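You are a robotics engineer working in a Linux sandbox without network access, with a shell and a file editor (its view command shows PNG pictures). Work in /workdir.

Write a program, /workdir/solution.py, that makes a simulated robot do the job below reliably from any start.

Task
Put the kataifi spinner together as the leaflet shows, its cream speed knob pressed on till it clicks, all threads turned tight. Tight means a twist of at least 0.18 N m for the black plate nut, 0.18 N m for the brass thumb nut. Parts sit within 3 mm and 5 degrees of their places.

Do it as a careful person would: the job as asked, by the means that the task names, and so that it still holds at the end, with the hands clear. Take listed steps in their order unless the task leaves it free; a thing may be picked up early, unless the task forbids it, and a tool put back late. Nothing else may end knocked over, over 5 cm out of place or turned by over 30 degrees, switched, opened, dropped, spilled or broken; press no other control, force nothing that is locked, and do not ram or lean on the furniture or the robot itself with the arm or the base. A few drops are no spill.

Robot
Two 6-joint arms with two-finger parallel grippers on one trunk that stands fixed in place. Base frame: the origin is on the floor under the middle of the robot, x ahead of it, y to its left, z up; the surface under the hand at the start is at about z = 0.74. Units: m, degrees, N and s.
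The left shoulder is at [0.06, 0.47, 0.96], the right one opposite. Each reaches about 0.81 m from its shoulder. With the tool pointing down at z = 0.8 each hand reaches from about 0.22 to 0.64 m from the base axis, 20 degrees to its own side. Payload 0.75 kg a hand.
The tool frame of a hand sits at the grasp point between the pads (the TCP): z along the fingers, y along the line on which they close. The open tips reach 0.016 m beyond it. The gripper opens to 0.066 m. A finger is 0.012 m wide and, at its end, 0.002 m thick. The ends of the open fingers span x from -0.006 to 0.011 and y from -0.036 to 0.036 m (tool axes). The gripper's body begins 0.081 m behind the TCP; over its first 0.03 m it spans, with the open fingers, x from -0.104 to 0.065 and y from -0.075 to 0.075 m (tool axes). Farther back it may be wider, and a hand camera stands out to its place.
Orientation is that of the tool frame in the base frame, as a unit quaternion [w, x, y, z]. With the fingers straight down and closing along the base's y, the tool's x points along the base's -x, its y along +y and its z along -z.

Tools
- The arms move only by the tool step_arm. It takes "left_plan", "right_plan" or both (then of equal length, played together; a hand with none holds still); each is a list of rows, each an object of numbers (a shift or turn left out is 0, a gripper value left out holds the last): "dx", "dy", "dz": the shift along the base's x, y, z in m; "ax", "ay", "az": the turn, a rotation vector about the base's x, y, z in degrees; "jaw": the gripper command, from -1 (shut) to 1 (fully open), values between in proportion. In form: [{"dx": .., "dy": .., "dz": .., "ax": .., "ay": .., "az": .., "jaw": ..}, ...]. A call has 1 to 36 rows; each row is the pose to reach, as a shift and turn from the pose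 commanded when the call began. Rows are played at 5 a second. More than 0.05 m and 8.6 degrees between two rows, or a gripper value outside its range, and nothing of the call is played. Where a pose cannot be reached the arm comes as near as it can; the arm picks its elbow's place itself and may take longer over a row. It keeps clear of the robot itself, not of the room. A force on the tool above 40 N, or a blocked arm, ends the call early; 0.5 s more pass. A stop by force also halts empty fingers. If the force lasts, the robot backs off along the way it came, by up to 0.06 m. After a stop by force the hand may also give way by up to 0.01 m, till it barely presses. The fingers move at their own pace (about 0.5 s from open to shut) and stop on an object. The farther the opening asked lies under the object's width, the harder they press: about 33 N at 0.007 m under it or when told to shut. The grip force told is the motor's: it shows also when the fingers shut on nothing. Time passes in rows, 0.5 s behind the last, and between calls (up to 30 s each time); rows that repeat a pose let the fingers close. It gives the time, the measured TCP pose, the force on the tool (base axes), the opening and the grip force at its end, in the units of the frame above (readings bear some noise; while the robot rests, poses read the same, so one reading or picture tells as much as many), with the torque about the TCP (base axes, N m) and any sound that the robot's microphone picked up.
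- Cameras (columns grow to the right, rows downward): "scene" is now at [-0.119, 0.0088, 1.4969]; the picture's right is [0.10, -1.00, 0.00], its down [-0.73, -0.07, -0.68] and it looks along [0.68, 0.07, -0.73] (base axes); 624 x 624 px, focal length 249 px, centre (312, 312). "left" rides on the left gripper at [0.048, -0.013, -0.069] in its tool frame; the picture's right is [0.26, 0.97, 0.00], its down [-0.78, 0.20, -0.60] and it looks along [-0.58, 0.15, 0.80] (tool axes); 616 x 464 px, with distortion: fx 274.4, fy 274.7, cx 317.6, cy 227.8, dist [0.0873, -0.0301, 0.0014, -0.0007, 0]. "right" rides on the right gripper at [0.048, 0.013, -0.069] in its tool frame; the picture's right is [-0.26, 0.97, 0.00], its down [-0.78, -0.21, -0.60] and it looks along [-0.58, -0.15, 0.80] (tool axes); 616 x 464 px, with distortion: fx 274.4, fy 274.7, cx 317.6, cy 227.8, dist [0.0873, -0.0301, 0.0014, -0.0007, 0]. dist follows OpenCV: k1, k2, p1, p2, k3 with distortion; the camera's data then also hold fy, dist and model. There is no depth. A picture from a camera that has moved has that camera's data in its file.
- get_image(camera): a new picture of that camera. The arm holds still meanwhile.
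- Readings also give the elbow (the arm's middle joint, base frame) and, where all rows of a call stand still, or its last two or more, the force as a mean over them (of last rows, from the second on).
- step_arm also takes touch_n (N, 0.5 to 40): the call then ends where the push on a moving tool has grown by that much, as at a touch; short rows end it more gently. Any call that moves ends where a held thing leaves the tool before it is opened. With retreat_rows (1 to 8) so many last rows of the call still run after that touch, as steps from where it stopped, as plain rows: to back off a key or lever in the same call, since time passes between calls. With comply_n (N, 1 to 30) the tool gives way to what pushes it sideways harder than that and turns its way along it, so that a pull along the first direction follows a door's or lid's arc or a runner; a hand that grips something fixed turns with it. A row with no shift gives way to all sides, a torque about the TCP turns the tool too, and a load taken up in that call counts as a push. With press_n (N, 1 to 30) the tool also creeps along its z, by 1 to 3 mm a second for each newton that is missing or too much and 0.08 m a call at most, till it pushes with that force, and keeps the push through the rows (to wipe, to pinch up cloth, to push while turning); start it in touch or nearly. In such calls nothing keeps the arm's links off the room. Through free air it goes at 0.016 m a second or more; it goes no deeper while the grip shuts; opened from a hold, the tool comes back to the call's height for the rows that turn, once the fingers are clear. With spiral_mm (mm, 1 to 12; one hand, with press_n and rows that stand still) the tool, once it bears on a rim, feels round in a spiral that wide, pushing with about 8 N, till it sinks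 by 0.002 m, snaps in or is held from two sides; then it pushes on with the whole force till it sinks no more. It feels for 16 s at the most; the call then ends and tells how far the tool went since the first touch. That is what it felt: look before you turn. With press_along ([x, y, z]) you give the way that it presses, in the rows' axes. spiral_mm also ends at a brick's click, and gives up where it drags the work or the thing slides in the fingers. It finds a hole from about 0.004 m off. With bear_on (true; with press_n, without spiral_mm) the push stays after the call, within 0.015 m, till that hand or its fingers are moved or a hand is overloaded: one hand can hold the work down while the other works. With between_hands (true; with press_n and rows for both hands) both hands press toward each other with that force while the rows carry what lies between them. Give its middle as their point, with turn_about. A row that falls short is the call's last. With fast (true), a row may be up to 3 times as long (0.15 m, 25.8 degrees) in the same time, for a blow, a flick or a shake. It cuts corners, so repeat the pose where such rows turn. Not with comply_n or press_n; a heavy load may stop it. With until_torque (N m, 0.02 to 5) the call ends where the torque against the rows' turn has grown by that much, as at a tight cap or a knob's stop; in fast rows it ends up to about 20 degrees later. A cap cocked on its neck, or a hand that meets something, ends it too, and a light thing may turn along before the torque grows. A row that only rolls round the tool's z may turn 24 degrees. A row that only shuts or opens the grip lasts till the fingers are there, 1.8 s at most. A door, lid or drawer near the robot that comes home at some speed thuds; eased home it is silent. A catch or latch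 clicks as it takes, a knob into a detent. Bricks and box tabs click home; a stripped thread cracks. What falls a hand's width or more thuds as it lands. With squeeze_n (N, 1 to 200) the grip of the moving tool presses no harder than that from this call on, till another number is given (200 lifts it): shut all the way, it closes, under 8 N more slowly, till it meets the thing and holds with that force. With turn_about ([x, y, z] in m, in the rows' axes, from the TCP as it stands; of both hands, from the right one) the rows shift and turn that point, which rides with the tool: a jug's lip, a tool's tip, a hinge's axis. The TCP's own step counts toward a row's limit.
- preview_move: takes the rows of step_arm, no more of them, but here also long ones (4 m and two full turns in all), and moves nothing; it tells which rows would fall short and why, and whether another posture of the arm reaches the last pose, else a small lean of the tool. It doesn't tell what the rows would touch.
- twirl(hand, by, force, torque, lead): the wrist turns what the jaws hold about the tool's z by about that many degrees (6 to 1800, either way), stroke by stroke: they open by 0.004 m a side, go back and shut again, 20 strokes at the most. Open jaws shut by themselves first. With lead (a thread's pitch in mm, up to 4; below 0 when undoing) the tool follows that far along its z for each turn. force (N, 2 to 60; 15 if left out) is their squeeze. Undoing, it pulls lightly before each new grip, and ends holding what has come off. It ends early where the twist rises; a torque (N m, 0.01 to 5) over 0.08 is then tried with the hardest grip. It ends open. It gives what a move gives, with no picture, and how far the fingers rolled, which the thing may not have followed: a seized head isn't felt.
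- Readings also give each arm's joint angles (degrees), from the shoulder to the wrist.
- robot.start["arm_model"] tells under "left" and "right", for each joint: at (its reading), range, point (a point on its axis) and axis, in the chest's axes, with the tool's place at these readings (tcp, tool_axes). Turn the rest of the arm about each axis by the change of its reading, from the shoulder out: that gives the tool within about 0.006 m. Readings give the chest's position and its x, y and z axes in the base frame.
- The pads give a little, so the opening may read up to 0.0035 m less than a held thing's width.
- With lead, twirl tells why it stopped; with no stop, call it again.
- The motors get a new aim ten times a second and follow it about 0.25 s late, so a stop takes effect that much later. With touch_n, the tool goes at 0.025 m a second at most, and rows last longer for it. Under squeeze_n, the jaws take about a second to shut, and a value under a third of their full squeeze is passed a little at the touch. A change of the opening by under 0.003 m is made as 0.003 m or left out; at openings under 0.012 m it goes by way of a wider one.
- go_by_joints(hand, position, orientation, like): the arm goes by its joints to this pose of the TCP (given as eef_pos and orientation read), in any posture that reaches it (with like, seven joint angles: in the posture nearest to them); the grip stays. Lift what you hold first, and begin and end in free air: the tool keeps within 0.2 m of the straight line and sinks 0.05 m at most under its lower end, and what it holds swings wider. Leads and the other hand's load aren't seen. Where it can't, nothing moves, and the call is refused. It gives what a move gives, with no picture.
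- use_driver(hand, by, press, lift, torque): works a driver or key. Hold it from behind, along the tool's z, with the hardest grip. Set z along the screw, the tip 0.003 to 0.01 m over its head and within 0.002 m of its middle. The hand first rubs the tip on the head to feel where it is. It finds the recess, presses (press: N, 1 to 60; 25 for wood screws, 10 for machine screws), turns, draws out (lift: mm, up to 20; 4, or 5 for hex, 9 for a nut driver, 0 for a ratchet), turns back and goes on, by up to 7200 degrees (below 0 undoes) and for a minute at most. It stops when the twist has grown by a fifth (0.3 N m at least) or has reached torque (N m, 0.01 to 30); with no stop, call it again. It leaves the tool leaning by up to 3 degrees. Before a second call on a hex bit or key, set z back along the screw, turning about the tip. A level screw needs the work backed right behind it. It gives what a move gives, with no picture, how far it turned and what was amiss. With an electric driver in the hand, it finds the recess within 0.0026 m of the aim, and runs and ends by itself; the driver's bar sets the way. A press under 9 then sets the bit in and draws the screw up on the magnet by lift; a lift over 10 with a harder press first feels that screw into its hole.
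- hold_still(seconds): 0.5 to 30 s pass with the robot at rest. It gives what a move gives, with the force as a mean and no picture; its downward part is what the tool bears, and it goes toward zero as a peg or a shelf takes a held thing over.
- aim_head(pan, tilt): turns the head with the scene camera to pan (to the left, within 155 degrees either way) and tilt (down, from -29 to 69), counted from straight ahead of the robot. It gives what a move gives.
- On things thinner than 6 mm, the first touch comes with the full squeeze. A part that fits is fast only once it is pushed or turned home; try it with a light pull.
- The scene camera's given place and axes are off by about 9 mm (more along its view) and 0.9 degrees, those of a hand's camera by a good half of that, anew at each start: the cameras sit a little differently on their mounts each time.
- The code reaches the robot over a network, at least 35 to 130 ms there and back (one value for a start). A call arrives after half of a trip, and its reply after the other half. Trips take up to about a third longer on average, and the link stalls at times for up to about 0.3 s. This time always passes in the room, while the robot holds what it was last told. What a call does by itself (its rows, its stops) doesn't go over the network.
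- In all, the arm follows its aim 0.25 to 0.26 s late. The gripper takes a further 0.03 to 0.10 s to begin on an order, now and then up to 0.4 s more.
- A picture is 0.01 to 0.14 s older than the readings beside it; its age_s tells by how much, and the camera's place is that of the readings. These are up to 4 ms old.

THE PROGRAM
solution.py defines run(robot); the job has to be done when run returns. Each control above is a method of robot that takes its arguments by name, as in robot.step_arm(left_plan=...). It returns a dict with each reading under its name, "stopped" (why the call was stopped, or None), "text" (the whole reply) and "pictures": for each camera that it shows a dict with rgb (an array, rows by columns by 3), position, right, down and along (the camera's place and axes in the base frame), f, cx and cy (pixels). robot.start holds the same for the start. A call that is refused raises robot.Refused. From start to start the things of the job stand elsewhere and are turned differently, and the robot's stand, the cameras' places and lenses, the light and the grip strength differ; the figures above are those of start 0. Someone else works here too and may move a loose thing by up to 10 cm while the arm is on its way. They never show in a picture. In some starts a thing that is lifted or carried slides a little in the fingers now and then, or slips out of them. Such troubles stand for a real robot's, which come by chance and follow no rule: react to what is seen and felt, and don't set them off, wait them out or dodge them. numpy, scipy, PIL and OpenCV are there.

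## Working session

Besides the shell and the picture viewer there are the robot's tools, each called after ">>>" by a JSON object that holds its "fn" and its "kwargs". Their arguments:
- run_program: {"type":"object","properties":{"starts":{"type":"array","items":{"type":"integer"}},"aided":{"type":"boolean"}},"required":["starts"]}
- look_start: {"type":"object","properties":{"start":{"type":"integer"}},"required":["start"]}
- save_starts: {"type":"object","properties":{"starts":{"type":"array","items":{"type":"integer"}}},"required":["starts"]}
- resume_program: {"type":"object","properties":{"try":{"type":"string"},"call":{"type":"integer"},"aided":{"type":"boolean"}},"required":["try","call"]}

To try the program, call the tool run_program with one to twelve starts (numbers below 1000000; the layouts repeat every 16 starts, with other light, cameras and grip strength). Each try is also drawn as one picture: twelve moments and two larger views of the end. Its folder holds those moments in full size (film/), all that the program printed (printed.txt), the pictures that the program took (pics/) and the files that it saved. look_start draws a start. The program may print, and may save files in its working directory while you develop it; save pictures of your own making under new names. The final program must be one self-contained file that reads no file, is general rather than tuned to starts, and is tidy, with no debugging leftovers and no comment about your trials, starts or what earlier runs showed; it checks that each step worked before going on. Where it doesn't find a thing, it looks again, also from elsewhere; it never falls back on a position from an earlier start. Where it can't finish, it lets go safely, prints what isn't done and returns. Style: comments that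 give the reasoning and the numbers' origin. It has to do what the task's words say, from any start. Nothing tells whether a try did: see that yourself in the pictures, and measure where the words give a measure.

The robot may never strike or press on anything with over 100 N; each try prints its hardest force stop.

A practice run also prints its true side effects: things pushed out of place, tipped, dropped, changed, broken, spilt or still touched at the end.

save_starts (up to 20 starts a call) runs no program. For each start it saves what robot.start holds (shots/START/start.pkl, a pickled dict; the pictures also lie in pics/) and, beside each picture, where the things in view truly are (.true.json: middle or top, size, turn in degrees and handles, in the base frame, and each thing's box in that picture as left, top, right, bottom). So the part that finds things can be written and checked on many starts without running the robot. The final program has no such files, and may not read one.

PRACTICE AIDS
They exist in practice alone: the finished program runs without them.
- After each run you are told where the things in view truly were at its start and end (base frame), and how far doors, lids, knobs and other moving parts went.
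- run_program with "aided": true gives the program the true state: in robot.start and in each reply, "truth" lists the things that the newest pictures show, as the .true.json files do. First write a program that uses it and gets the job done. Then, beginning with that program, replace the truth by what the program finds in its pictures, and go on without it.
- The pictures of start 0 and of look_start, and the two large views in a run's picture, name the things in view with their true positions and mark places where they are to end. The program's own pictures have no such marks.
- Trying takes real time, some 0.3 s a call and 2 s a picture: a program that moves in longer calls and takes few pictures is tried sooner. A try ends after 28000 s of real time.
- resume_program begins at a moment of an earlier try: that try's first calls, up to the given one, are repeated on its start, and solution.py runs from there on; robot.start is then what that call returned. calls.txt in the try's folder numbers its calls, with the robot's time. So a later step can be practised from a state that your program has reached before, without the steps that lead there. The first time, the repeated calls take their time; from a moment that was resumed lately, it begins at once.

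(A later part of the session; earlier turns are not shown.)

```bash
cd /workdir; cat src/a_math.py src/b_arm.py
```

```text
import collections
import contextlib
import functools

import cv2
import numpy as np
from scipy.linalg import block_diag
from scipy.sparse.csgraph import dijkstra
from scipy.spatial import ConvexHull
from scipy.spatial.transform import Rotation

cv2.setNumThreads(1)

# ----------------------------------------------------------------------------
# Poses. Lengths are in metres and angles in degrees; a pose is a 4 x 4 matrix.
# ----------------------------------------------------------------------------

MM = 0.001
X, Y, Z = np.eye(3)


def unit(v):
    return v / (np.linalg.norm(v, axis=-1, keepdims=True) + 1e-15)


def norm(v):
    return np.linalg.norm(v, axis=-1)


def turn(vector):
    """The rotation matrix of a rotation vector."""
    return cv2.Rodrigues(np.radians(np.asarray(vector, float)))[0]


def turn_vector(R):
    return Rotation.from_matrix(R).as_rotvec(degrees=True)


def pose(p=(0, 0, 0), R=np.eye(3)):
    T = np.eye(4)
    T[:3, :3], T[:3, 3] = R, p
    return T


def spin(vector):
    return pose(R=turn(vector))


def nudge(x):
    """The pose of a small change: a shift and a rotation vector in radians."""
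    return pose(x[:3], turn(np.degrees(x[3:])))


def change(T):
    """The inverse of nudge."""
    return np.r_[T[:3, 3], np.radians(turn_vector(T[:3, :3]))]


def inv(T):
    return pose(-T[:3, :3].T @ T[:3, 3], T[:3, :3].T)


def apply(T, points):
    return np.asarray(points) @ T[:3, :3].T + T[:3, 3]


def raised(T, height):
    return pose(height * Z) @ T


def flat(x, y, z, yaw=0.0):
    return pose([x, y, z], turn(yaw * Z))


def yaw_of(T):
    return np.degrees(np.arctan2(T[1, 0], T[0, 0]))


def angle(u, v):
    return np.degrees(np.arccos(np.clip(unit(u) @ unit(v), -1, 1)))


def wrap(a, period=360):
    return (a + period / 2) % period - period / 2


def sigmoid(x):
    return 1 / (1 + np.exp(-np.clip(x, -30, 30)))


# ----------------------------------------------------------------------------
# The arms. The link lengths are those of robot.start["arm_model"]. The six
# joints here are: waist, shoulder, elbow, forearm roll, wrist pitch, hand roll.
# ----------------------------------------------------------------------------

SIDE = {"left": 1, "right": -1}
UPPER_ARM = np.array([0.06, 0, 0.3])
FOREARM = 0.3
HAND = 0.1998
FULL_OPENING = 0.066

# The joints' ranges, less room for the reading errors. The elbow stays bent and
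# the wrist pitched, because a straight joint loses a direction of movement.
JOINT_LOW = np.array([-100, -70, 32, -160, 16, -163])
JOINT_HIGH = np.array([100, 65, 160, 160, 116, 163])

# A joint starts to move once its command leads it by FRICTION degrees, and it
# hangs SAG degrees under its command for each N m of weight that it bears.
FRICTION = np.array([0.25, 0.6, 0.55, 0.15, 0.15, 0.15])
SAG = np.array([0, 0.115, 0.125, 0.3, 0.3, 0])


def shoulder(hand):
    return np.array([0.06, 0.47 * SIDE[hand], 0.96])


def chain(hand, q):
    """A point on each joint's axis, the axes, and the tool's pose."""
    R, axes = np.eye(3), []
    for k, (a, axis) in enumerate(zip(q, (Z, Y, Y, Z, Y, Z))):
        axes.append(R @ axis)
        R = R @ turn(a * axis)
        if k == 1:
            elbow = shoulder(hand) + R @ UPPER_ARM
    wrist = elbow + FOREARM * axes[3]
    points = [shoulder(hand)] * 2 + [elbow] + [wrist] * 3
    return np.array(points), np.array(axes), pose(wrist + HAND * R[:, 2], R)


def forward(hand, q):
    return chain(hand, q)[2]


def jacobian(hand, q):
    """The tool's shift (m) and turn (radians) for one degree of each joint."""
    points, axes, T = chain(hand, q)
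    return np.radians(np.r_[np.cross(axes, T[:3, 3] - points).T, axes.T])


def inverse(hand, T):
    """The joints for one tool pose or a stack of them; NaN where out of reach."""
    w = T[..., :3, 3] - HAND * T[..., :3, 2] - shoulder(hand)
    upper, crook = norm(UPPER_ARM), np.arctan2(UPPER_ARM[0], UPPER_ARM[2])
    with np.errstate(invalid="ignore"):
        bend = np.arccos((norm(w) ** 2 - upper**2 - FOREARM**2) / (2 * upper * FOREARM))
    waist = np.arctan2(w[..., 1], w[..., 0])
    pitch = np.arctan2(norm(w[..., :2]), w[..., 2])
    pitch -= np.arctan2(FOREARM * np.sin(bend), upper + FOREARM * np.cos(bend))
    c, s, cp, sp = np.cos(waist), np.sin(waist), np.cos(pitch + bend), np.sin(pitch + bend)
    rows = [[c * cp, s * cp, -sp], [-s, c, 0 * c], [c * sp, s * sp, cp]]
    M = np.stack([np.stack(r, -1) for r in rows], -2) @ T[..., :3, :3]
    wrist = [np.arctan2(M[..., 1, 2], M[..., 0, 2]), np.arccos(np.clip(M[..., 2, 2], -1, 1)),
             np.arctan2(M[..., 2, 1], -M[..., 2, 0])]
    return np.degrees(np.stack([waist, pitch - crook, bend + crook] + wrist, -1))


def weight_torques(hand, q, load):
    """The torques on the joints of the links' weight and of a load; the masses (kg) are estimates."""
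    points, axes, T = chain(hand, q)
    _, base, elbow, wrist = points[:4]
    masses = [(0.8, base + 0.7 * (elbow - base), 2), (0.87, elbow + 0.55 * (wrist - elbow), 3),
              (1.1, wrist + 0.09 * T[:3, 2], 5), (load, T[:3, 3], 5)]
    torques = np.zeros((4, 6))
    for torque, (mass, centre, n) in zip(torques, masses):
        torque[:n] = (np.cross(centre - points[:n], -9.81 * mass * Z) * axes[:n]).sum(1)
    return torques[:3].sum(0), torques[3]


def shoulder_torque(q, load):
    """The same sum for the shoulder alone, for many postures at once."""
    pitch, bend, roll, wrist = np.moveaxis(np.radians(q[..., 1:5]), -1, 0)
    upper = UPPER_ARM[2] * np.sin(pitch) + UPPER_ARM[0] * np.cos(pitch)
    fore = np.sin(pitch + bend)
    hand = fore * np.cos(wrist) + np.cos(pitch + bend) * np.sin(wrist) * np.cos(roll)
    return 9.81 * ((2.53 + load) * upper + (1.58 + load) * FOREARM * fore + (0.099 + load * HAND) * hand)


class Trouble(Exception):
    """A step did not work as planned."""


class Arm:
    """Moves one arm. Its methods speak of true joints: the readings plus the offsets."""

    def __init__(self, link, hand):
        self.link, self.hand = link, hand
        self.offsets = np.zeros(6)
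        self.root = np.eye(4)  # how the whole arm stands off its drawn place
        self.edges = np.array([-FRICTION, FRICTION])  # the lead needed to go down, up
        self.command = None  # the commanded pose, where it is known
        self.load = 0
        self.signs = np.array([-SIDE[hand], 1, 1, -SIDE[hand], 1, -SIDE[hand]])

    def reading(self, name):
        return self.link.readings[f"{self.hand}_{name}"]

    def read_joints(self, T=None):
        """The joint readings, refined by the tool's pose, which is told more finely."""
        q = self.signs * np.array(self.reading("joint angles"))[[0, 1, 3, 4, 5, 6]]
        if T is None:
            R = Rotation.from_quat(np.roll(self.reading("orientation"), -1)).as_matrix()
            T = pose(self.reading("eef_pos"), R)
        F = forward(self.hand, q)
        miss = np.r_[T[:3, 3] - F[:3, 3], np.radians(turn_vector(T[:3, :3] @ F[:3, :3].T))]
        weight = 1 / np.repeat([0.05 * MM, np.radians(0.035)], 3)
        J = jacobian(self.hand, q) * weight[:, None]
        return q + np.linalg.solve(J.T @ J + np.eye(6) / 0.05**2, J.T @ (miss * weight))

    @property
    def joints(self):
        return self.read_joints() + self.offsets

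    @property
    def tool(self):
        return self.forward(self.joints)

    @property
    def opening(self):
        return self.reading("opening")

    def forward(self, q):
        return self.root @ forward(self.hand, q)

    def inverse(self, T):
        return inverse(self.hand, inv(self.root) @ T)

    def aim_for(self, q, way):
        """The joint command that brings the arm to q, coming from q - way."""
        share = np.clip(way / 0.06, -1, 1) / 2 + 0.5
        lead = self.edges[0] * (1 - share) + self.edges[1] * share
        own, carried = (SAG * torque for torque in weight_torques(self.hand, q, self.load))
        lead += 0.45 * np.abs(carried) * (2 * share - 1)  # a load adds to the friction, too
        return q - self.offsets - own - carried + lead

    def send(self, aim):
        """One short move by go_by_joints, which is absolute and steadier than rows."""
        T = forward(self.hand, aim)
        quaternion = np.roll(Rotation.from_matrix(T[:3, :3]).as_quat(), 1)
        reply = self.link.call("go_by_joints", hand=self.hand, position=T[:3, 3].tolist(),
                               orientation=quaternion.tolist(),
                               like=np.insert(aim * self.signs, 2, 0).tolist())
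        self.command = None if reply["stopped"] else T
        return reply

    def step(self, q, learn=True):
        """A short move to q. In free air, what it misses by corrects the next one."""
        way = q - self.joints
        reply = self.send(self.aim_for(q, way))
        if learn:
            miss = np.clip(q - self.joints, -0.5, 0.5) * (np.abs(way) > 0.04)
            self.edges += miss * np.where([way < 0, way > 0], 0.55, 0.15)
        return reply

    def play(self, aims, **options):
        """Plays joint commands as rows of step_arm; tells why it was stopped, if it was."""
        if self.command is None:
            self.send(self.aim_for(self.joints, np.zeros(6)))
        poses = [forward(self.hand, aim) for aim in aims]
        while poses:
            start = self.command
            if start is None:
                return "the arm did not come to rest"
            turns = [turn_vector(T[:3, :3] @ start[:3, :3].T) for T in poses[:36]]
            # A rotation vector is unique only under half a turn.
            n = next((k for k, t in enumerate(turns) if norm(t) > 150), len(turns))
            rows = [dict(zip(("dx", "dy", "dz", "ax", "ay", "az"), np.r_[(T - start)[:3, 3], t].tolist()))
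                    for T, t in zip(poses[:n], turns)]
            reply = self.link.call("step_arm", **{f"{self.hand}_plan": rows}, **options)
            self.command, poses = poses[n - 1], poses[n:]
            if reply["stopped"] or "out of reach" in reply["text"]:
                self.command = None
                return reply["stopped"] or "a pose was out of reach"
        return None

    def follow(self, path, pace=1.0, **options):
        """Goes through the true joints in path, at this share of the rows' top speed."""
        here, aims = self.joints, []
        last = forward(self.hand, self.aim_for(here, np.zeros(6)))
        for q in path:
            n = int(np.ceil(max(np.abs(q - here).max() / 10 / max(pace, 1), 1)))
            while True:
                leg = [self.aim_for(here + (q - here) * k / n, (q - here) / n) for k in range(1, n + 1)]
                poses = [last] + [forward(self.hand, aim) for aim in leg]
                # A row may be 50 mm and 8.6 degrees long; the first also takes up the friction.
                size = max(max(norm((B - A)[:3, 3]) / 0.04, norm(turn_vector(B[:3, :3] @ A[:3, :3].T)) / 7.5)
                           for A, B in zip(poses, poses[1:]))
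                if size <= pace or n > 200:
                    break
                n = max(n + 1, int(n * min(size / pace, 2)))
            aims, here, last = aims + leg, q, poses[-1]
        if self.command is not None:
            first = forward(self.hand, aims[0])
            gap = change(inv(self.command) @ first)
            if max(norm(gap[:3]) / 0.049, np.degrees(norm(gap[3:])) / 8.5) > (3 if pace > 1 else 1):
                self.command = None
        return self.play(aims, **options, **({"fast": True} if pace > 1 else {}))

    def slide(self, T, pace=0.35):
        """Takes the tool along a straight line to T, to within about a millimetre."""
        here = self.tool
        way = change(inv(here) @ T)
        n = int(max(norm(way[:3]) / 0.012, np.degrees(norm(way[3:])) / 6)) + 1
        path = self.inverse(np.array([here @ nudge(way * k / n) for k in range(1, n + 1)]))
        if np.isnan(path).any():
            raise Trouble("a place is out of reach")
        stopped = self.follow(path, pace) if n > 1 else self.step(path[-1])["stopped"]
        if stopped:
            raise Trouble(stopped)

    def descend(self, T, sideways, points=np.zeros((1, 3))):
        """Comes down on T in short steps, each of which corrects the next, until the points (in
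        the tool's frame) are less than sideways off. The joints' friction is the same only
        while they keep their direction, so after a miss it starts anew from above."""
        for attempt in range(5):
            if attempt or not 0.008 < (self.tool - T)[2, 3] < 0.018:
                self.slide(raised(T, 0.014))
            for height in (9 * MM, 6 * MM, 3 * MM, 0):
                if (self.tool - T)[2, 3] > height + 1 * MM:
                    self.slide(raised(T, height))
            if norm((apply(self.tool, points) - apply(T, points))[:, :2]).max() < sideways * (1 + 0.2 * attempt):
                return

    def downward(self):
        """The direction in the readings' axes in which the tool truly goes straight down."""
        T = forward(self.hand, self.read_joints())
        moved = [self.forward(inverse(self.hand, pose(MM * axis) @ T) + self.offsets) for axis in (X, Y, Z)]
        return unit(np.linalg.solve((np.array(moved) - self.tool)[:, :3, 3].T, -Z))

    def press(self, force, way=0, firm=False, **options):
        """Creeps straight down, by way at least if nothing stops it, until it pushes with this force."""
        self.command, along = None, self.downward()
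        if firm:  # the soft joints give way aslant, so for a straight push the command has to go aslant, too
            J = jacobian(self.hand, self.read_joints())[:3]
            slanted = unit(J @ (SAG * (J.T @ along)))
            force, along = force * slanted @ along, slanted
        # It creeps about 3 mm in a row's time, and the first rows only take up the joints' friction.
        plan = {f"{self.hand}_plan": [{}] * min(int(way / 0.003) + 6, 36)}
        return self.link.call("step_arm", **plan, press_n=float(force), press_along=along.tolist(), **options)

    def set_opening(self, width, **options):
        jaw = float(np.clip(2 * width / FULL_OPENING - 1, -1, 1))
        if self.link.call("step_arm", **{f"{self.hand}_plan": [{"jaw": jaw}]}, **options)["stopped"]:
            self.command = None


class Link:
    """The robot, with the newest readings and all that the microphone has heard."""

    def __init__(self, robot):
        self.robot, self.readings, self.heard = robot, robot.start, []

    def call(self, name, **arguments):
        try:
            reply = getattr(self.robot, name)(**arguments)
        except self.robot.Refused as refusal:
            raise Trouble(f"{name} was refused: {refusal}") from None
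        if "left_eef_pos" in reply:
            self.readings = reply
            self.heard += str(reply.get("heard", "")).replace(",", " ").split()
        return reply
```

```bash
cd /workdir; cat src/c_shapes.py src/d_vision.py
```

```text
# ----------------------------------------------------------------------------
# Shapes. All sizes here are in mm and were measured in the cameras' pictures.
# A part's frame has its origin under its middle, z up and x along its length.
# ----------------------------------------------------------------------------

TABLE = 0.74


def hull(points):
    """A convex solid, as the normals and offsets of its faces."""
    faces = np.unique(ConvexHull(points).equations.round(9), axis=0)
    return faces[:, :-1], -faces[:, -1]


def placed(solids, T):
    return [(N @ T[:3, :3].T, d + N @ T[:3, :3].T @ T[:3, 3]) for N, d in solids]


def crosses(eye, points, solids, shrink=0.0):
    """Which of the sight lines from eye to the points pass through a solid."""
    hit = np.zeros(len(points), bool)
    for N, d in solids:
        a, b = N @ eye - d + shrink, points @ N.T - d + shrink
        with np.errstate(all="ignore"):
            t = a / (a - b)
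        enter = np.where((a > 0) & (b < a), t, 0).max(1)
        leave = np.where((b > 0) & (b > a), t, 1).min(1)
        hit |= (enter < leave) & ~((a > 0) & (b > 0)).any(1)
    return hit


class Shape:
    """A thing's edges, to be found in pictures, and the convex solids that it fills.

    An edge point has a tangent, the normals of the two faces that meet there, the
    radius by which it is rounded, and the colour of what lies inside it.
    """

    def __init__(self, colour=""):
        self.colour = colour
        self.edges, self.colours = np.zeros((0, 13)), np.zeros(0, str)
        self.solids, self.skin = [], np.zeros((0, 3))

    def edge(self, points, tangent, a, b, radius=0, colour=None):
        one = np.ones((len(points), 1))
        rows = np.c_[points * MM, one * tangent, one * a, one * b, one[:, 0] * radius * MM]
        self.edges = np.r_[self.edges, rows]
        self.colours = np.r_[self.colours, [self.colour if colour is None else colour] * len(points)]
        return self

    def line(self, p, q, a, b, radius=0, colour=None, n=None):
        p, q = np.array(p, float), np.array(q, float)
        n = n or int(np.clip(np.sqrt(norm(q - p) * 2), 2, 26))
        share = (np.arange(n) + 0.5) / n
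        radius = np.interp(share, [0, 1], np.broadcast_to(radius, 2))
        return self.edge(p + share[:, None] * (q - p), unit(q - p), a, b, radius, colour)

    def block(self, low, high, radius=0):
        """The solid of a box, without edges."""
        low, high = np.array(low) * MM, np.array(high) * MM
        N = np.r_[np.eye(3), -np.eye(3)]
        if radius:
            N = np.r_[N, [unit(np.roll([a * u, b * (3 - u), 0], k))
                          for k in range(3) for a in (-1, 1) for b in (-1, 1) for u in (1, 2)]]
        half = (high - low) / 2 - radius * MM
        self.solids.append((N, N @ (low + high) / 2 + np.abs(N) @ half + radius * MM))
        axes = [np.linspace(a, b, 2 + int((b - a) / 0.016)) for a, b in zip(low, high)]
        grid = np.stack(np.meshgrid(*axes), -1).reshape(-1, 3)
        self.skin = np.r_[self.skin, grid[((grid == low) | (grid == high)).any(1)]]
        return self

    def box(self, low, high, radius=0, foot=False):
        """A box with its edges. Those at its foot lie in shadow and are mostly left out."""
        middle, half = np.add(low, high) / 2, np.subtract(high, low) / 2 - radius
        for k in range(3):
            along = np.eye(3)[k] * max(half[k] - 1, 0.5)
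            for a in (np.eye(3)[k - 1], -np.eye(3)[k - 1]):
                for b in (np.eye(3)[k - 2], -np.eye(3)[k - 2]):
                    if foot or a[2] + b[2] >= 0:
                        centre = middle + (a + b) * half
                        self.line(centre - along, centre + along, a, b, radius)
        return self.block(low, high, radius)

    def rim(self, radius, z, at=(0, 0), up=1, rounding=0, colour=None):
        u = circle(int(np.clip(6 * np.sqrt(radius), 12, 60)))
        points = u * (radius - rounding) + [*at, z - up * rounding]
        return self.edge(points, np.cross(Z, u), up * Z, u, rounding, colour)

    def flank(self, radius, z0, z1, at=(0, 0), colour=None):
        """The outline of a cylinder, or of a cone if radius is a pair."""
        for a, b in ((X, Y), (Y, -X), (-X, -Y), (-Y, X)):
            self.line([*at, z0], [*at, z1], a, b, radius, colour)
        return self

    def drum(self, radius, z0, z1, at=(0, 0)):
        """The solid of a cylinder, without edges."""
        u = circle(16)
        self.solids.append((np.r_[u, [Z, -Z]], np.r_[u @ [*at, 0] + 0.985 * radius, z1, -z0] * MM))
        u = circle(int(np.clip(radius / 2, 6, 40)))
        for z in np.linspace(z0, z1, 2 + int((z1 - z0) / 16)):
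            self.skin = np.r_[self.skin, (u * radius + [*at, z]) * MM]
        return self

    def hole(self, radius, z, at=(0, 0), colour="hole"):
        u = circle(12)
        return self.edge(u * radius + [*at, z], np.cross(Z, u), Z, Z - 0.01 * u, 0, colour)

    def square_hole(self, side, z, colour="hole"):
        for u in (X, Y, -X, -Y):
            middle, v = z * Z + u * side / 2, np.cross(Z, u) * side * 0.38
            self.line(middle - v, middle + v, Z, Z - 0.01 * u, 0, colour, n=6)
        return self

    @property
    def middle(self):
        return (self.skin.min(0) + self.skin.max(0)) / 2

    def outline(self, eye):
        """Seen from eye: each edge's point, tangent, outward side, whether it shows at
        all, and whether it is a border of the thing rather than a crease in it."""
        P, T, A, B = (self.edges[:, k:k + 3] for k in (0, 3, 6, 9))
        radius, view = self.edges[:, 12:], eye - P
        facing_a, facing_b = (A * view).sum(1), (B * view).sum(1)
        across = view - T * (view * T).sum(1, keepdims=True)
        out = np.cross(T, unit(across))
        is_hole = (A * B).sum(1, keepdims=True) > 0.9
        out *= np.sign((out * np.where(is_hole, B - A, A + B)).sum(1, keepdims=True) + 1e-12)
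        sine = np.minimum(radius / (norm(across)[:, None] + 1e-9), 0.99)
        points = P + radius * (out * np.sqrt(1 - sine**2) + unit(across) * sine)
        border = facing_a * facing_b < 0
        crease = (radius[:, 0] == 0) & (facing_a > 0) & (facing_b > 0)
        return points, T, out, border | crease, border


def circle(n):
    t = (np.arange(n) + 0.5) * 2 * np.pi / n
    return np.c_[np.cos(t), np.sin(t), 0 * t]


BASE_TOP, POST_TOP, SPINDLE_TOP = 50, 151, 97.6
POSTS = (-140, 140)
SHAFT, SHAFT_TOP = (125, -72), 66
NOZZLE_HOLES = (-86, -61, -36, 36, 61, 86)
RACK_HOLES, RACK_TOP = (-90, -54, -18, 18, 54, 90), 38
NOZZLE_NECK = 34.2


def base_box():
    return Shape("teal").box([-159.5, -104.65, 0], [159.5, 104.65, BASE_TOP], 6)


def base_shape():
    s = base_box()
    for x in POSTS:
        s.flank(3.8, POST_TOP - 45, POST_TOP - 3, (x, 0), "").drum(4, BASE_TOP, POST_TOP, (x, 0))
        s.rim(3.8, POST_TOP, (x, 0), rounding=1.2, colour="")
    s.flank(3.8, 87, SPINDLE_TOP - 2, colour="").rim(3.8, SPINDLE_TOP, rounding=1.2, colour="")
    return s.block([-5, -5, BASE_TOP], [5, 5, 85.4]).drum(4, 85, SPINDLE_TOP)


def rack_shape():
    s = Shape("rack").box([-115, -24, 0], [115, 24, RACK_TOP])
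    for x in RACK_HOLES:
        s.hole(4.1, RACK_TOP, (x, 0))
    return s


def round_shape(colour, radius, height, top=0, foot=0):
    """A cylinder whose upper and lower rims are rounded by top and foot."""
    s = Shape(colour).rim(radius, height, rounding=top).rim(radius, 0, up=-1, rounding=foot)
    return s.flank(radius, foot, height - top).drum(radius, 0, height)


def plate_shape():
    s = round_shape("copper", 105, 6).square_hole(10.8, 22)
    return s.rim(16.3, 22, rounding=2, colour="").flank(16.3, 8, 20, colour="").drum(16.3, 6, 22)


def sleeve_shape():
    return Shape().rim(11, 62, colour="steel").hole(4.45, 62).flank(10.9, 5, 62).drum(11, 0, 62)


def nozzle_shape():
    s = Shape("brass").rim(7.1, 48, rounding=3.5).rim(7.1, 34.2, up=-1).flank(7.1, 34.2, 44.5)
    s.flank(3.75, 12, 33).flank((1.15, 3.75), 0, 12).rim(1.2, 0, up=-1, rounding=0.7)
    return s.drum(7, 34, 48).drum(3.7, 9, 34).drum(2, 0, 9)


def bar_shape():
    s = Shape("steel").box([-155, -20, 0], [155, 20, 10])
    for x in POSTS + NOZZLE_HOLES:
        s.hole(4.4 if x in POSTS else 4.0, 10, (x, 0))
    return s


def hopper_shape():
    s = Shape("white").block([-155, -26, 0], [155, 26, 14])
    for k in (-1, 1):
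        s.block([-100, 24 * k - 2, 14], [100, 24 * k + 2, 56]).block([98 * k - 2, -26, 14], [98 * k + 2, 26, 56])
        s.line([-99, 26 * k, 56], [99, 26 * k, 56], Z, k * Y).line([100 * k, -25, 56], [100 * k, 25, 56], Z, k * X)
        s.line([-94, 22 * k, 56], [94, 22 * k, 56], Z, -k * Y).line([96 * k, -20, 56], [96 * k, 20, 56], Z, -k * X)
        s.hole(4.4, 14, (140 * k, 0)).line([155 * k, -25, 14], [155 * k, 25, 14], Z, k * X)
        for y in (-26, 26):
            s.line([102 * k, y, 14], [154 * k, y, 14], Z, np.sign(y) * Y)
    for x in NOZZLE_HOLES:
        s.hole(8.8, 14, (x, 0))
    return s


def lid_shape():
    s = Shape("teal").box([-100, -26, 6.3], [100, 26, 10]).block([-95, -21, 0], [95, 21, 6])
    s.colour = ""
    for k in (-1, 1):  # the handle's ends are all that tells, in the hand, how far the lid has slid lengthwise
        s.line([21 * k, -5, 10], [21 * k, 5, 10], Z, k * X, n=10)
    return s.box([-21, -7, 10], [21, 7, 28], 2)


BASE_BOX = base_box()
SHAPES = {
    "base": base_shape(),
    "rack": rack_shape(),
    "hub": round_shape("black", 22, 14).square_hole(10.8, 14, ""),
    "plate": plate_shape(),
    "plate nut": round_shape("black", 14.8, 17.7, 4.3, 2),
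    "sleeve": sleeve_shape(),
    "bar": bar_shape(),
    "nozzle": nozzle_shape(),
    "hopper": hopper_shape(),
    "thumb nut": round_shape("brass", 13.3, 23.2, 3.8, 2.1),
    "lid": lid_shape(),
    "knob": round_shape("cream", 15.7, 20, 4.3, 2.2),
}


def finger_corners(opening, side):
    """The corners of a finger's blade and of its knuckle, in the tool's frame."""
    blade = [[x, y, 16] for x in (-2.1, 7.7) for y in (0, 2.5)]
    blade += [[x, y, -45] for x, inner in ((-24, 5.5), (20.5, 9)) for y in (inner, 29)]
    profile = ((17, 12, -33), (29, 15, -50), (35, 15, -64), (35, 15, -80), (-35, 6, -80), (-24, 6, -45))
    knuckle = [[x, y, z] for x, inner, z in profile for y in (inner, 34)]
    return [(np.array(c) * MM + opening / 2 * Y) * [1, side, 1] for c in (blade, knuckle)]


def finger_solids(opening):
    return [hull(c) for side in (-1, 1) for c in finger_corners(opening, side)]


# ----------------------------------------------------------------------------
# Pictures. A pose is found by fitting a shape's edges to the edges in a picture.
# ----------------------------------------------------------------------------


def drawn_mount(hand):
    """The hand camera in the tool's frame, as the robot's description gives it."""
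    s = SIDE[hand]
    axes = [[0.256 * s, -0.7757, -0.5769], [0.9667, 0.2054 * s, 0.1528 * s], [0, -0.5967, 0.8024]]
    return pose([0.0478, -0.0126 * s, -0.069], Rotation.from_matrix(axes).as_matrix())


def chroma(rgb):
    """Red and blue against green, and the brightness, as logarithms: shade changes only the last."""
    log = np.log(rgb + 6.0)
    return log[..., 0] - log[..., 1], log[..., 2] - log[..., 1], log[..., 1]


WOOD = np.array([0.28, -0.41, 4.75])  # the table's chroma under a middling light


def ramp(x, zero, one):
    return np.clip((x - zero) / (one - zero), 0, 1)


class View:
    """One picture, with its camera's true pose as far as that is known."""

    def __init__(self, picture):
        self.image = cv2.GaussianBlur(np.asarray(picture["rgb"], np.float32), (0, 0), 0.6)
        self.K = np.array([[picture["f"], 0, picture["cx"]],
                           [0, picture.get("fy", picture["f"]), picture["cy"]], [0, 0, 1]])
        self.dist = np.array(picture.get("dist", [0] * 5), float)
        axes = np.c_[picture["right"], picture["down"], picture["along"]]
        self.camera = pose(picture["position"], Rotation.from_matrix(axes).as_matrix())
        self.blocked = np.zeros(self.image.shape[:2], np.uint8)
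        self.wood = WOOD

    def pixels(self, U):
        """Where points, given in the camera's axes, lie in the picture."""
        depth = np.maximum(U[..., 2], 1e-4)
        x, y = U[..., 0] / depth, U[..., 1] / depth
        r = np.minimum(x * x + y * y, 2.6)  # the lens's polynomial folds over beyond the corners
        k1, k2, p1, p2 = self.dist[:4]
        scale = 1 + k1 * r + k2 * r * r
        u = x * scale + 2 * p1 * x * y + p2 * (r + 2 * x * x)
        v = y * scale + p1 * (r + 2 * y * y) + 2 * p2 * x * y
        return np.stack([u, v], -1) * np.diag(self.K)[:2] + self.K[:2, 2]

    def rays(self, pixels):
        """The pixels' directions in the camera's axes, with a depth of one."""
        pixels = np.array(pixels, float).reshape(-1, 1, 2)
        xy = cv2.undistortPointsIter(pixels, self.K, self.dist, None, None, (3, 12, 1e-9))[:, 0]
        return np.c_[xy, np.ones(len(xy))]

    def grid(self, step):
        height, width = self.blocked.shape
        return np.stack(np.meshgrid(np.arange(0, width, step), np.arange(0, height, step)), -1) + (step - 1) / 2

    def sample(self, image, pixels, how=cv2.INTER_LINEAR, outside=0):
        at = (pixels[None] if pixels.ndim == 2 else pixels).astype(np.float32)
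        values = cv2.remap(image, at[..., 0], at[..., 1], how, borderValue=outside)
        return values[0] if pixels.ndim == 2 else values

    def free(self, pixels):
        return self.sample(self.blocked, pixels, cv2.INTER_NEAREST, 1) == 0

    def block(self, solids):
        """Marks what these solids, given in the camera's axes, hide."""
        grid = self.grid(4)
        hidden = crosses(np.zeros(3), self.rays(grid), solids).reshape(grid.shape[:2]).astype(np.uint8)
        hidden = cv2.resize(hidden, self.blocked.shape[::-1], interpolation=cv2.INTER_NEAREST)
        self.blocked = cv2.dilate(hidden, np.ones((5, 5), np.uint8))

    def likeness(self, colour, rgb):
        """From 0 to 1: how well these pixels fit one of the job's colours."""
        if colour == "finger":
            return sigmoid((85 - rgb.max(-1)) / 8)
        # All is reckoned against the table's wood, which takes out the camera's colour cast.
        red, blue, light = (c - w for c, w in zip(chroma(rgb), self.wood))
        teal = ramp(-red, 0.33, 0.52)
        grey = (1 - teal) * ramp(blue - red, 0.08, 0.33)
        return {
            "": lambda: np.ones(red.shape),
            "wood": lambda: ramp(np.hypot(red, 0.7 * blue), 0.2, 0.12) * ramp(light, -1.1, -0.7),
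            "teal": lambda: teal,
            "black": lambda: np.maximum(grey * ramp(-light, 0.0, 0.35), ramp(-light, 0.9, 1.2)),
            "grey": lambda: grey,
            "steel": lambda: grey * ramp(light, -0.7, -0.35),
            "white": lambda: grey * ramp(light, -0.5, 0.0),
            "cream": lambda: (1 - teal) * ramp(blue - red + light, 0.25, 0.6) * ramp(blue - red, 0.05, 0.18),
            "copper": lambda: ramp(red, 0.18, 0.3) * ramp(blue, -0.5, -0.3),
            "rack": lambda: ramp(red + blue, 0.08, 0.18) * ramp(blue, -0.1, -0.02) * ramp(red, 0, 0.08),
            "brass": lambda: ramp(-blue - 0.3 * np.maximum(red, 0), 0.12, 0.35),
        }[colour]()

    def judge(self, colour, border, inside, outside):
        """How well a step from inside to outside fits an edge of this colour."""
        if colour == "hole":
            return outside.sum(-1) < inside.sum(-1)
        if colour == "":
            return np.ones(inside.shape[:2])
        within, beyond = self.likeness(colour, inside), self.likeness(colour, outside)
        if colour == "finger":
            return within * (outside.sum(-1) > 1.25 * inside.sum(-1)) * sigmoid((outside.max(-1) - 55) / 8)
        if colour == "white":
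            return within * (inside.sum(-1) > outside.sum(-1))
        if colour in ("cream", "steel"):  # their upright faces are as dull as the wood
            return np.maximum(within, 0.3) * (1 - 0.7 * border * beyond)
        return within * (1 - border * beyond)

    def find_edges(self, shape, T, reach, hiding=()):
        """Searches reach pixels across each edge of shape, whose pose in the camera is T.

        Returns the edge points that should show, and for each the image line that
        was found (as a plane through the camera) and its weight, 0 if there is none.
        """
        points, tangents, outward, shows, border = shape.outline(inv(T)[:3, 3])
        U = apply(T, points)
        i = np.flatnonzero(shows & (U[:, 2] > 0.015) & (norm(U[:, :2]) < 1.5 * U[:, 2]))
        # A rounded edge lies deeper within the thing's own solids, whose edges are sharp.
        depth = 0.8 * MM + 0.3 * np.minimum(shape.edges[i, 12:], 4.5 * MM)
        i = i[~crosses(np.zeros(3), U[i], placed(shape.solids, T), depth) & ~crosses(np.zeros(3), U[i], hiding, 0.8 * MM)]
        i = i[self.free(self.pixels(U[i]))] if len(i) else i
        if not len(i):
            return i, np.zeros((0, 3)), np.zeros(0)
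        U, at = U[i], self.pixels(U[i])
        along = unit(self.pixels(U + 1e-4 * tangents[i] @ T[:3, :3].T) - at)
        across = along[:, ::-1] * [-1, 1]
        across *= np.sign(((self.pixels(U + 1e-4 * outward[i] @ T[:3, :3].T) - at) * across).sum(1) + 1e-15)[:, None]
        steps = np.arange(-reach - 3, reach + 3.1, 0.5)
        track = at[:, None] + steps[:, None] * across[:, None]
        profile = sum(self.sample(self.image, track + k * along[:, None]) for k in (-1, 0, 1)) / 3
        inner = (track > 2).all(-1) & (track < np.array(self.blocked.shape[::-1]) - 3).all(-1)
        clear = self.free(track) & inner
        steps, slope = steps[6:-6], norm(profile[:, 7:-5] - profile[:, 5:-7])
        score = slope * (1 - 0.5 * (steps / reach) ** 2) * (clear[:, 1:-11] & clear[:, 11:-1])
        for colour in set(shape.colours[i]):
            k = shape.colours[i] == colour
            score[k] *= self.judge(colour, border[i][k, None], profile[k, 1:-11], profile[k, 11:-1])
        score[:, 1:-1] *= (slope[:, 1:-1] >= slope[:, 2:]) & (slope[:, 1:-1] > slope[:, :-2])
        rows, best = np.arange(len(i)), score[:, 1:-1].argmax(1) + 1
        a, b, c = (slope[rows, best + k] for k in (-1, 0, 1))
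        shift = steps[best] + np.clip(0.25 * (a - c) / np.minimum(a - 2 * b + c, -1e-6), -0.25, 0.25)
        found = at + shift[:, None] * across
        planes = np.cross(self.rays(found), self.rays(found + along))
        strength = score[rows, best]
        # A step of 2.5 grey levels is above the grain; one of 15 is as sure as any.
        return i, planes / norm(planes[:, :2])[:, None], (strength > 2.5) * np.minimum(strength / 15, 1)


def wood_in(views):
    """The chroma of the table's top, which fills most of what these views show of its plane."""
    samples = []
    for view in views:
        pixels = view.grid(8).reshape(-1, 2)
        rays = view.rays(pixels) @ view.camera[:3, :3].T
        x = view.camera[0, 3] + rays[:, 0] * (TABLE - view.camera[2, 3]) / np.minimum(rays[:, 2], -1e-3)
        pixels = pixels[view.free(pixels) & (x > 0.26) & (x < 0.68)]
        samples.append(np.stack(chroma(view.sample(view.image, pixels)), -1))
    samples = np.concatenate(samples)
    return np.median(samples[(samples[:, 0] > -0.05) & (samples[:, 1] < -0.12)], 0)


class Fit:
    """A pose fitted to pictures. Each sighting is the shape, a view, its camera's pose in
    the frame in which the pose is wanted, and the solids in that frame that may hide it.

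    spread is the covariance of the first guess, in the shape's own axes. Afterwards
    share tells how many of the total edge points in sight were found where they should be.
    """

    def __init__(self, guess, spread, sightings, reaches):
        self.pose, prior = guess, np.linalg.inv(spread)
        for reach in reaches:
            found = [view.find_edges(shape, inv(camera) @ self.pose, reach, placed(hiding, inv(camera)))
                     for shape, view, camera, hiding in sightings]
            width = max(0.45, reach / 4)
            for _ in range(4):
                miss, J, weight = map(np.concatenate, zip(*(
                    self.misses(shape, view, inv(camera) @ self.pose, *edges)
                    for (shape, view, camera, _), edges in zip(sightings, found))))
                robust = weight / (1 + (miss / width) ** 2) ** 2 / width**2
                self.information = J.T @ (robust[:, None] * J)
                slope = J.T @ (robust * miss) + prior @ change(inv(guess) @ self.pose)
                self.pose = self.pose @ nudge(-np.linalg.solve(self.information + prior, slope))
        self.count = int(((np.abs(miss) < 1) & (weight > 0)).sum())
        self.total, self.share = len(miss), self.count / max(len(miss), 1)

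    @staticmethod
    def misses(shape, view, T, index, planes, weight):
        """How many pixels each edge point lies off its line, and how that changes with the pose."""
        points = shape.outline(inv(T)[:3, 3])[0][index]
        U = apply(T, points)
        miss = (U * planes).sum(1) / U[:, 2]
        slope = (planes - miss[:, None] * Z) / U[:, 2:] @ T[:3, :3]
        return view.K[0, 0] * miss, view.K[0, 0] * np.c_[slope, np.cross(points, slope)], weight


def best_fit(guesses, *details):
    """Of the fits from several first guesses, the one that finds most edges and misses fewest."""
    return max((Fit(guess, *details) for guess in guesses), key=lambda fit: 3 * fit.count - fit.total)


def spread_of(shift, rotation):
    """A covariance from standard deviations in mm and degrees, one or three of each."""
    return np.diag(np.r_[np.broadcast_to(shift, 3) * MM, np.radians(np.broadcast_to(rotation, 3))] ** 2)


def carry_over(T):
    """Turns a small change, given in the axes of T, into the axes in which T is given."""
    R = T[:3, :3]
    return np.block([[R, np.cross(T[:3, 3], R.T).T], [np.zeros((3, 3)), R]])


def cover_teal(view, guess, spread, rng):
    """The base's pose in the camera at which its box covers most teal and least else."""
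    # About 20 samples along the base, out to half a metre from where it should be.
    step = int(np.clip(view.K[0, 0] * 0.016 / norm(guess[:3, 3]), 3, 14))
    pixels = view.grid(step).reshape(-1, 2)
    pixels = pixels[norm(pixels - view.pixels(guess[:3, 3])) < 31 * step]
    pixels = pixels[view.free(pixels)]
    gain = view.likeness("teal", view.sample(view.image, pixels)) - 0.5
    rays = view.rays(pixels).astype(np.float32)
    corners = np.array([[-158, -103, 0], [158, 103, BASE_TOP - 1]]) * MM

    def covered(x):
        T = inv(guess @ nudge(x))
        low, high = ((corners - T[:3, 3]).astype(np.float32)[:, None] / (rays @ T[:3, :3].T.astype(np.float32) + 1e-9))
        return gain[np.maximum(np.minimum(low, high).max(1), 0) < np.maximum(low, high).min(1)].sum()

    mean, prior = np.zeros(6), np.linalg.inv(spread)
    scatter = spread
    for _ in range(6):
        trials = np.r_[[mean], rng.multivariate_normal(mean, scatter, 160)]
        scores = [covered(x) - 0.3 * x @ prior @ x for x in trials]
        best = trials[np.argsort(scores)[-16:]]
        mean, scatter = best[-4:].mean(0), np.cov(best.T) + 0.15 * scatter
    return guess @ nudge(mean)
```

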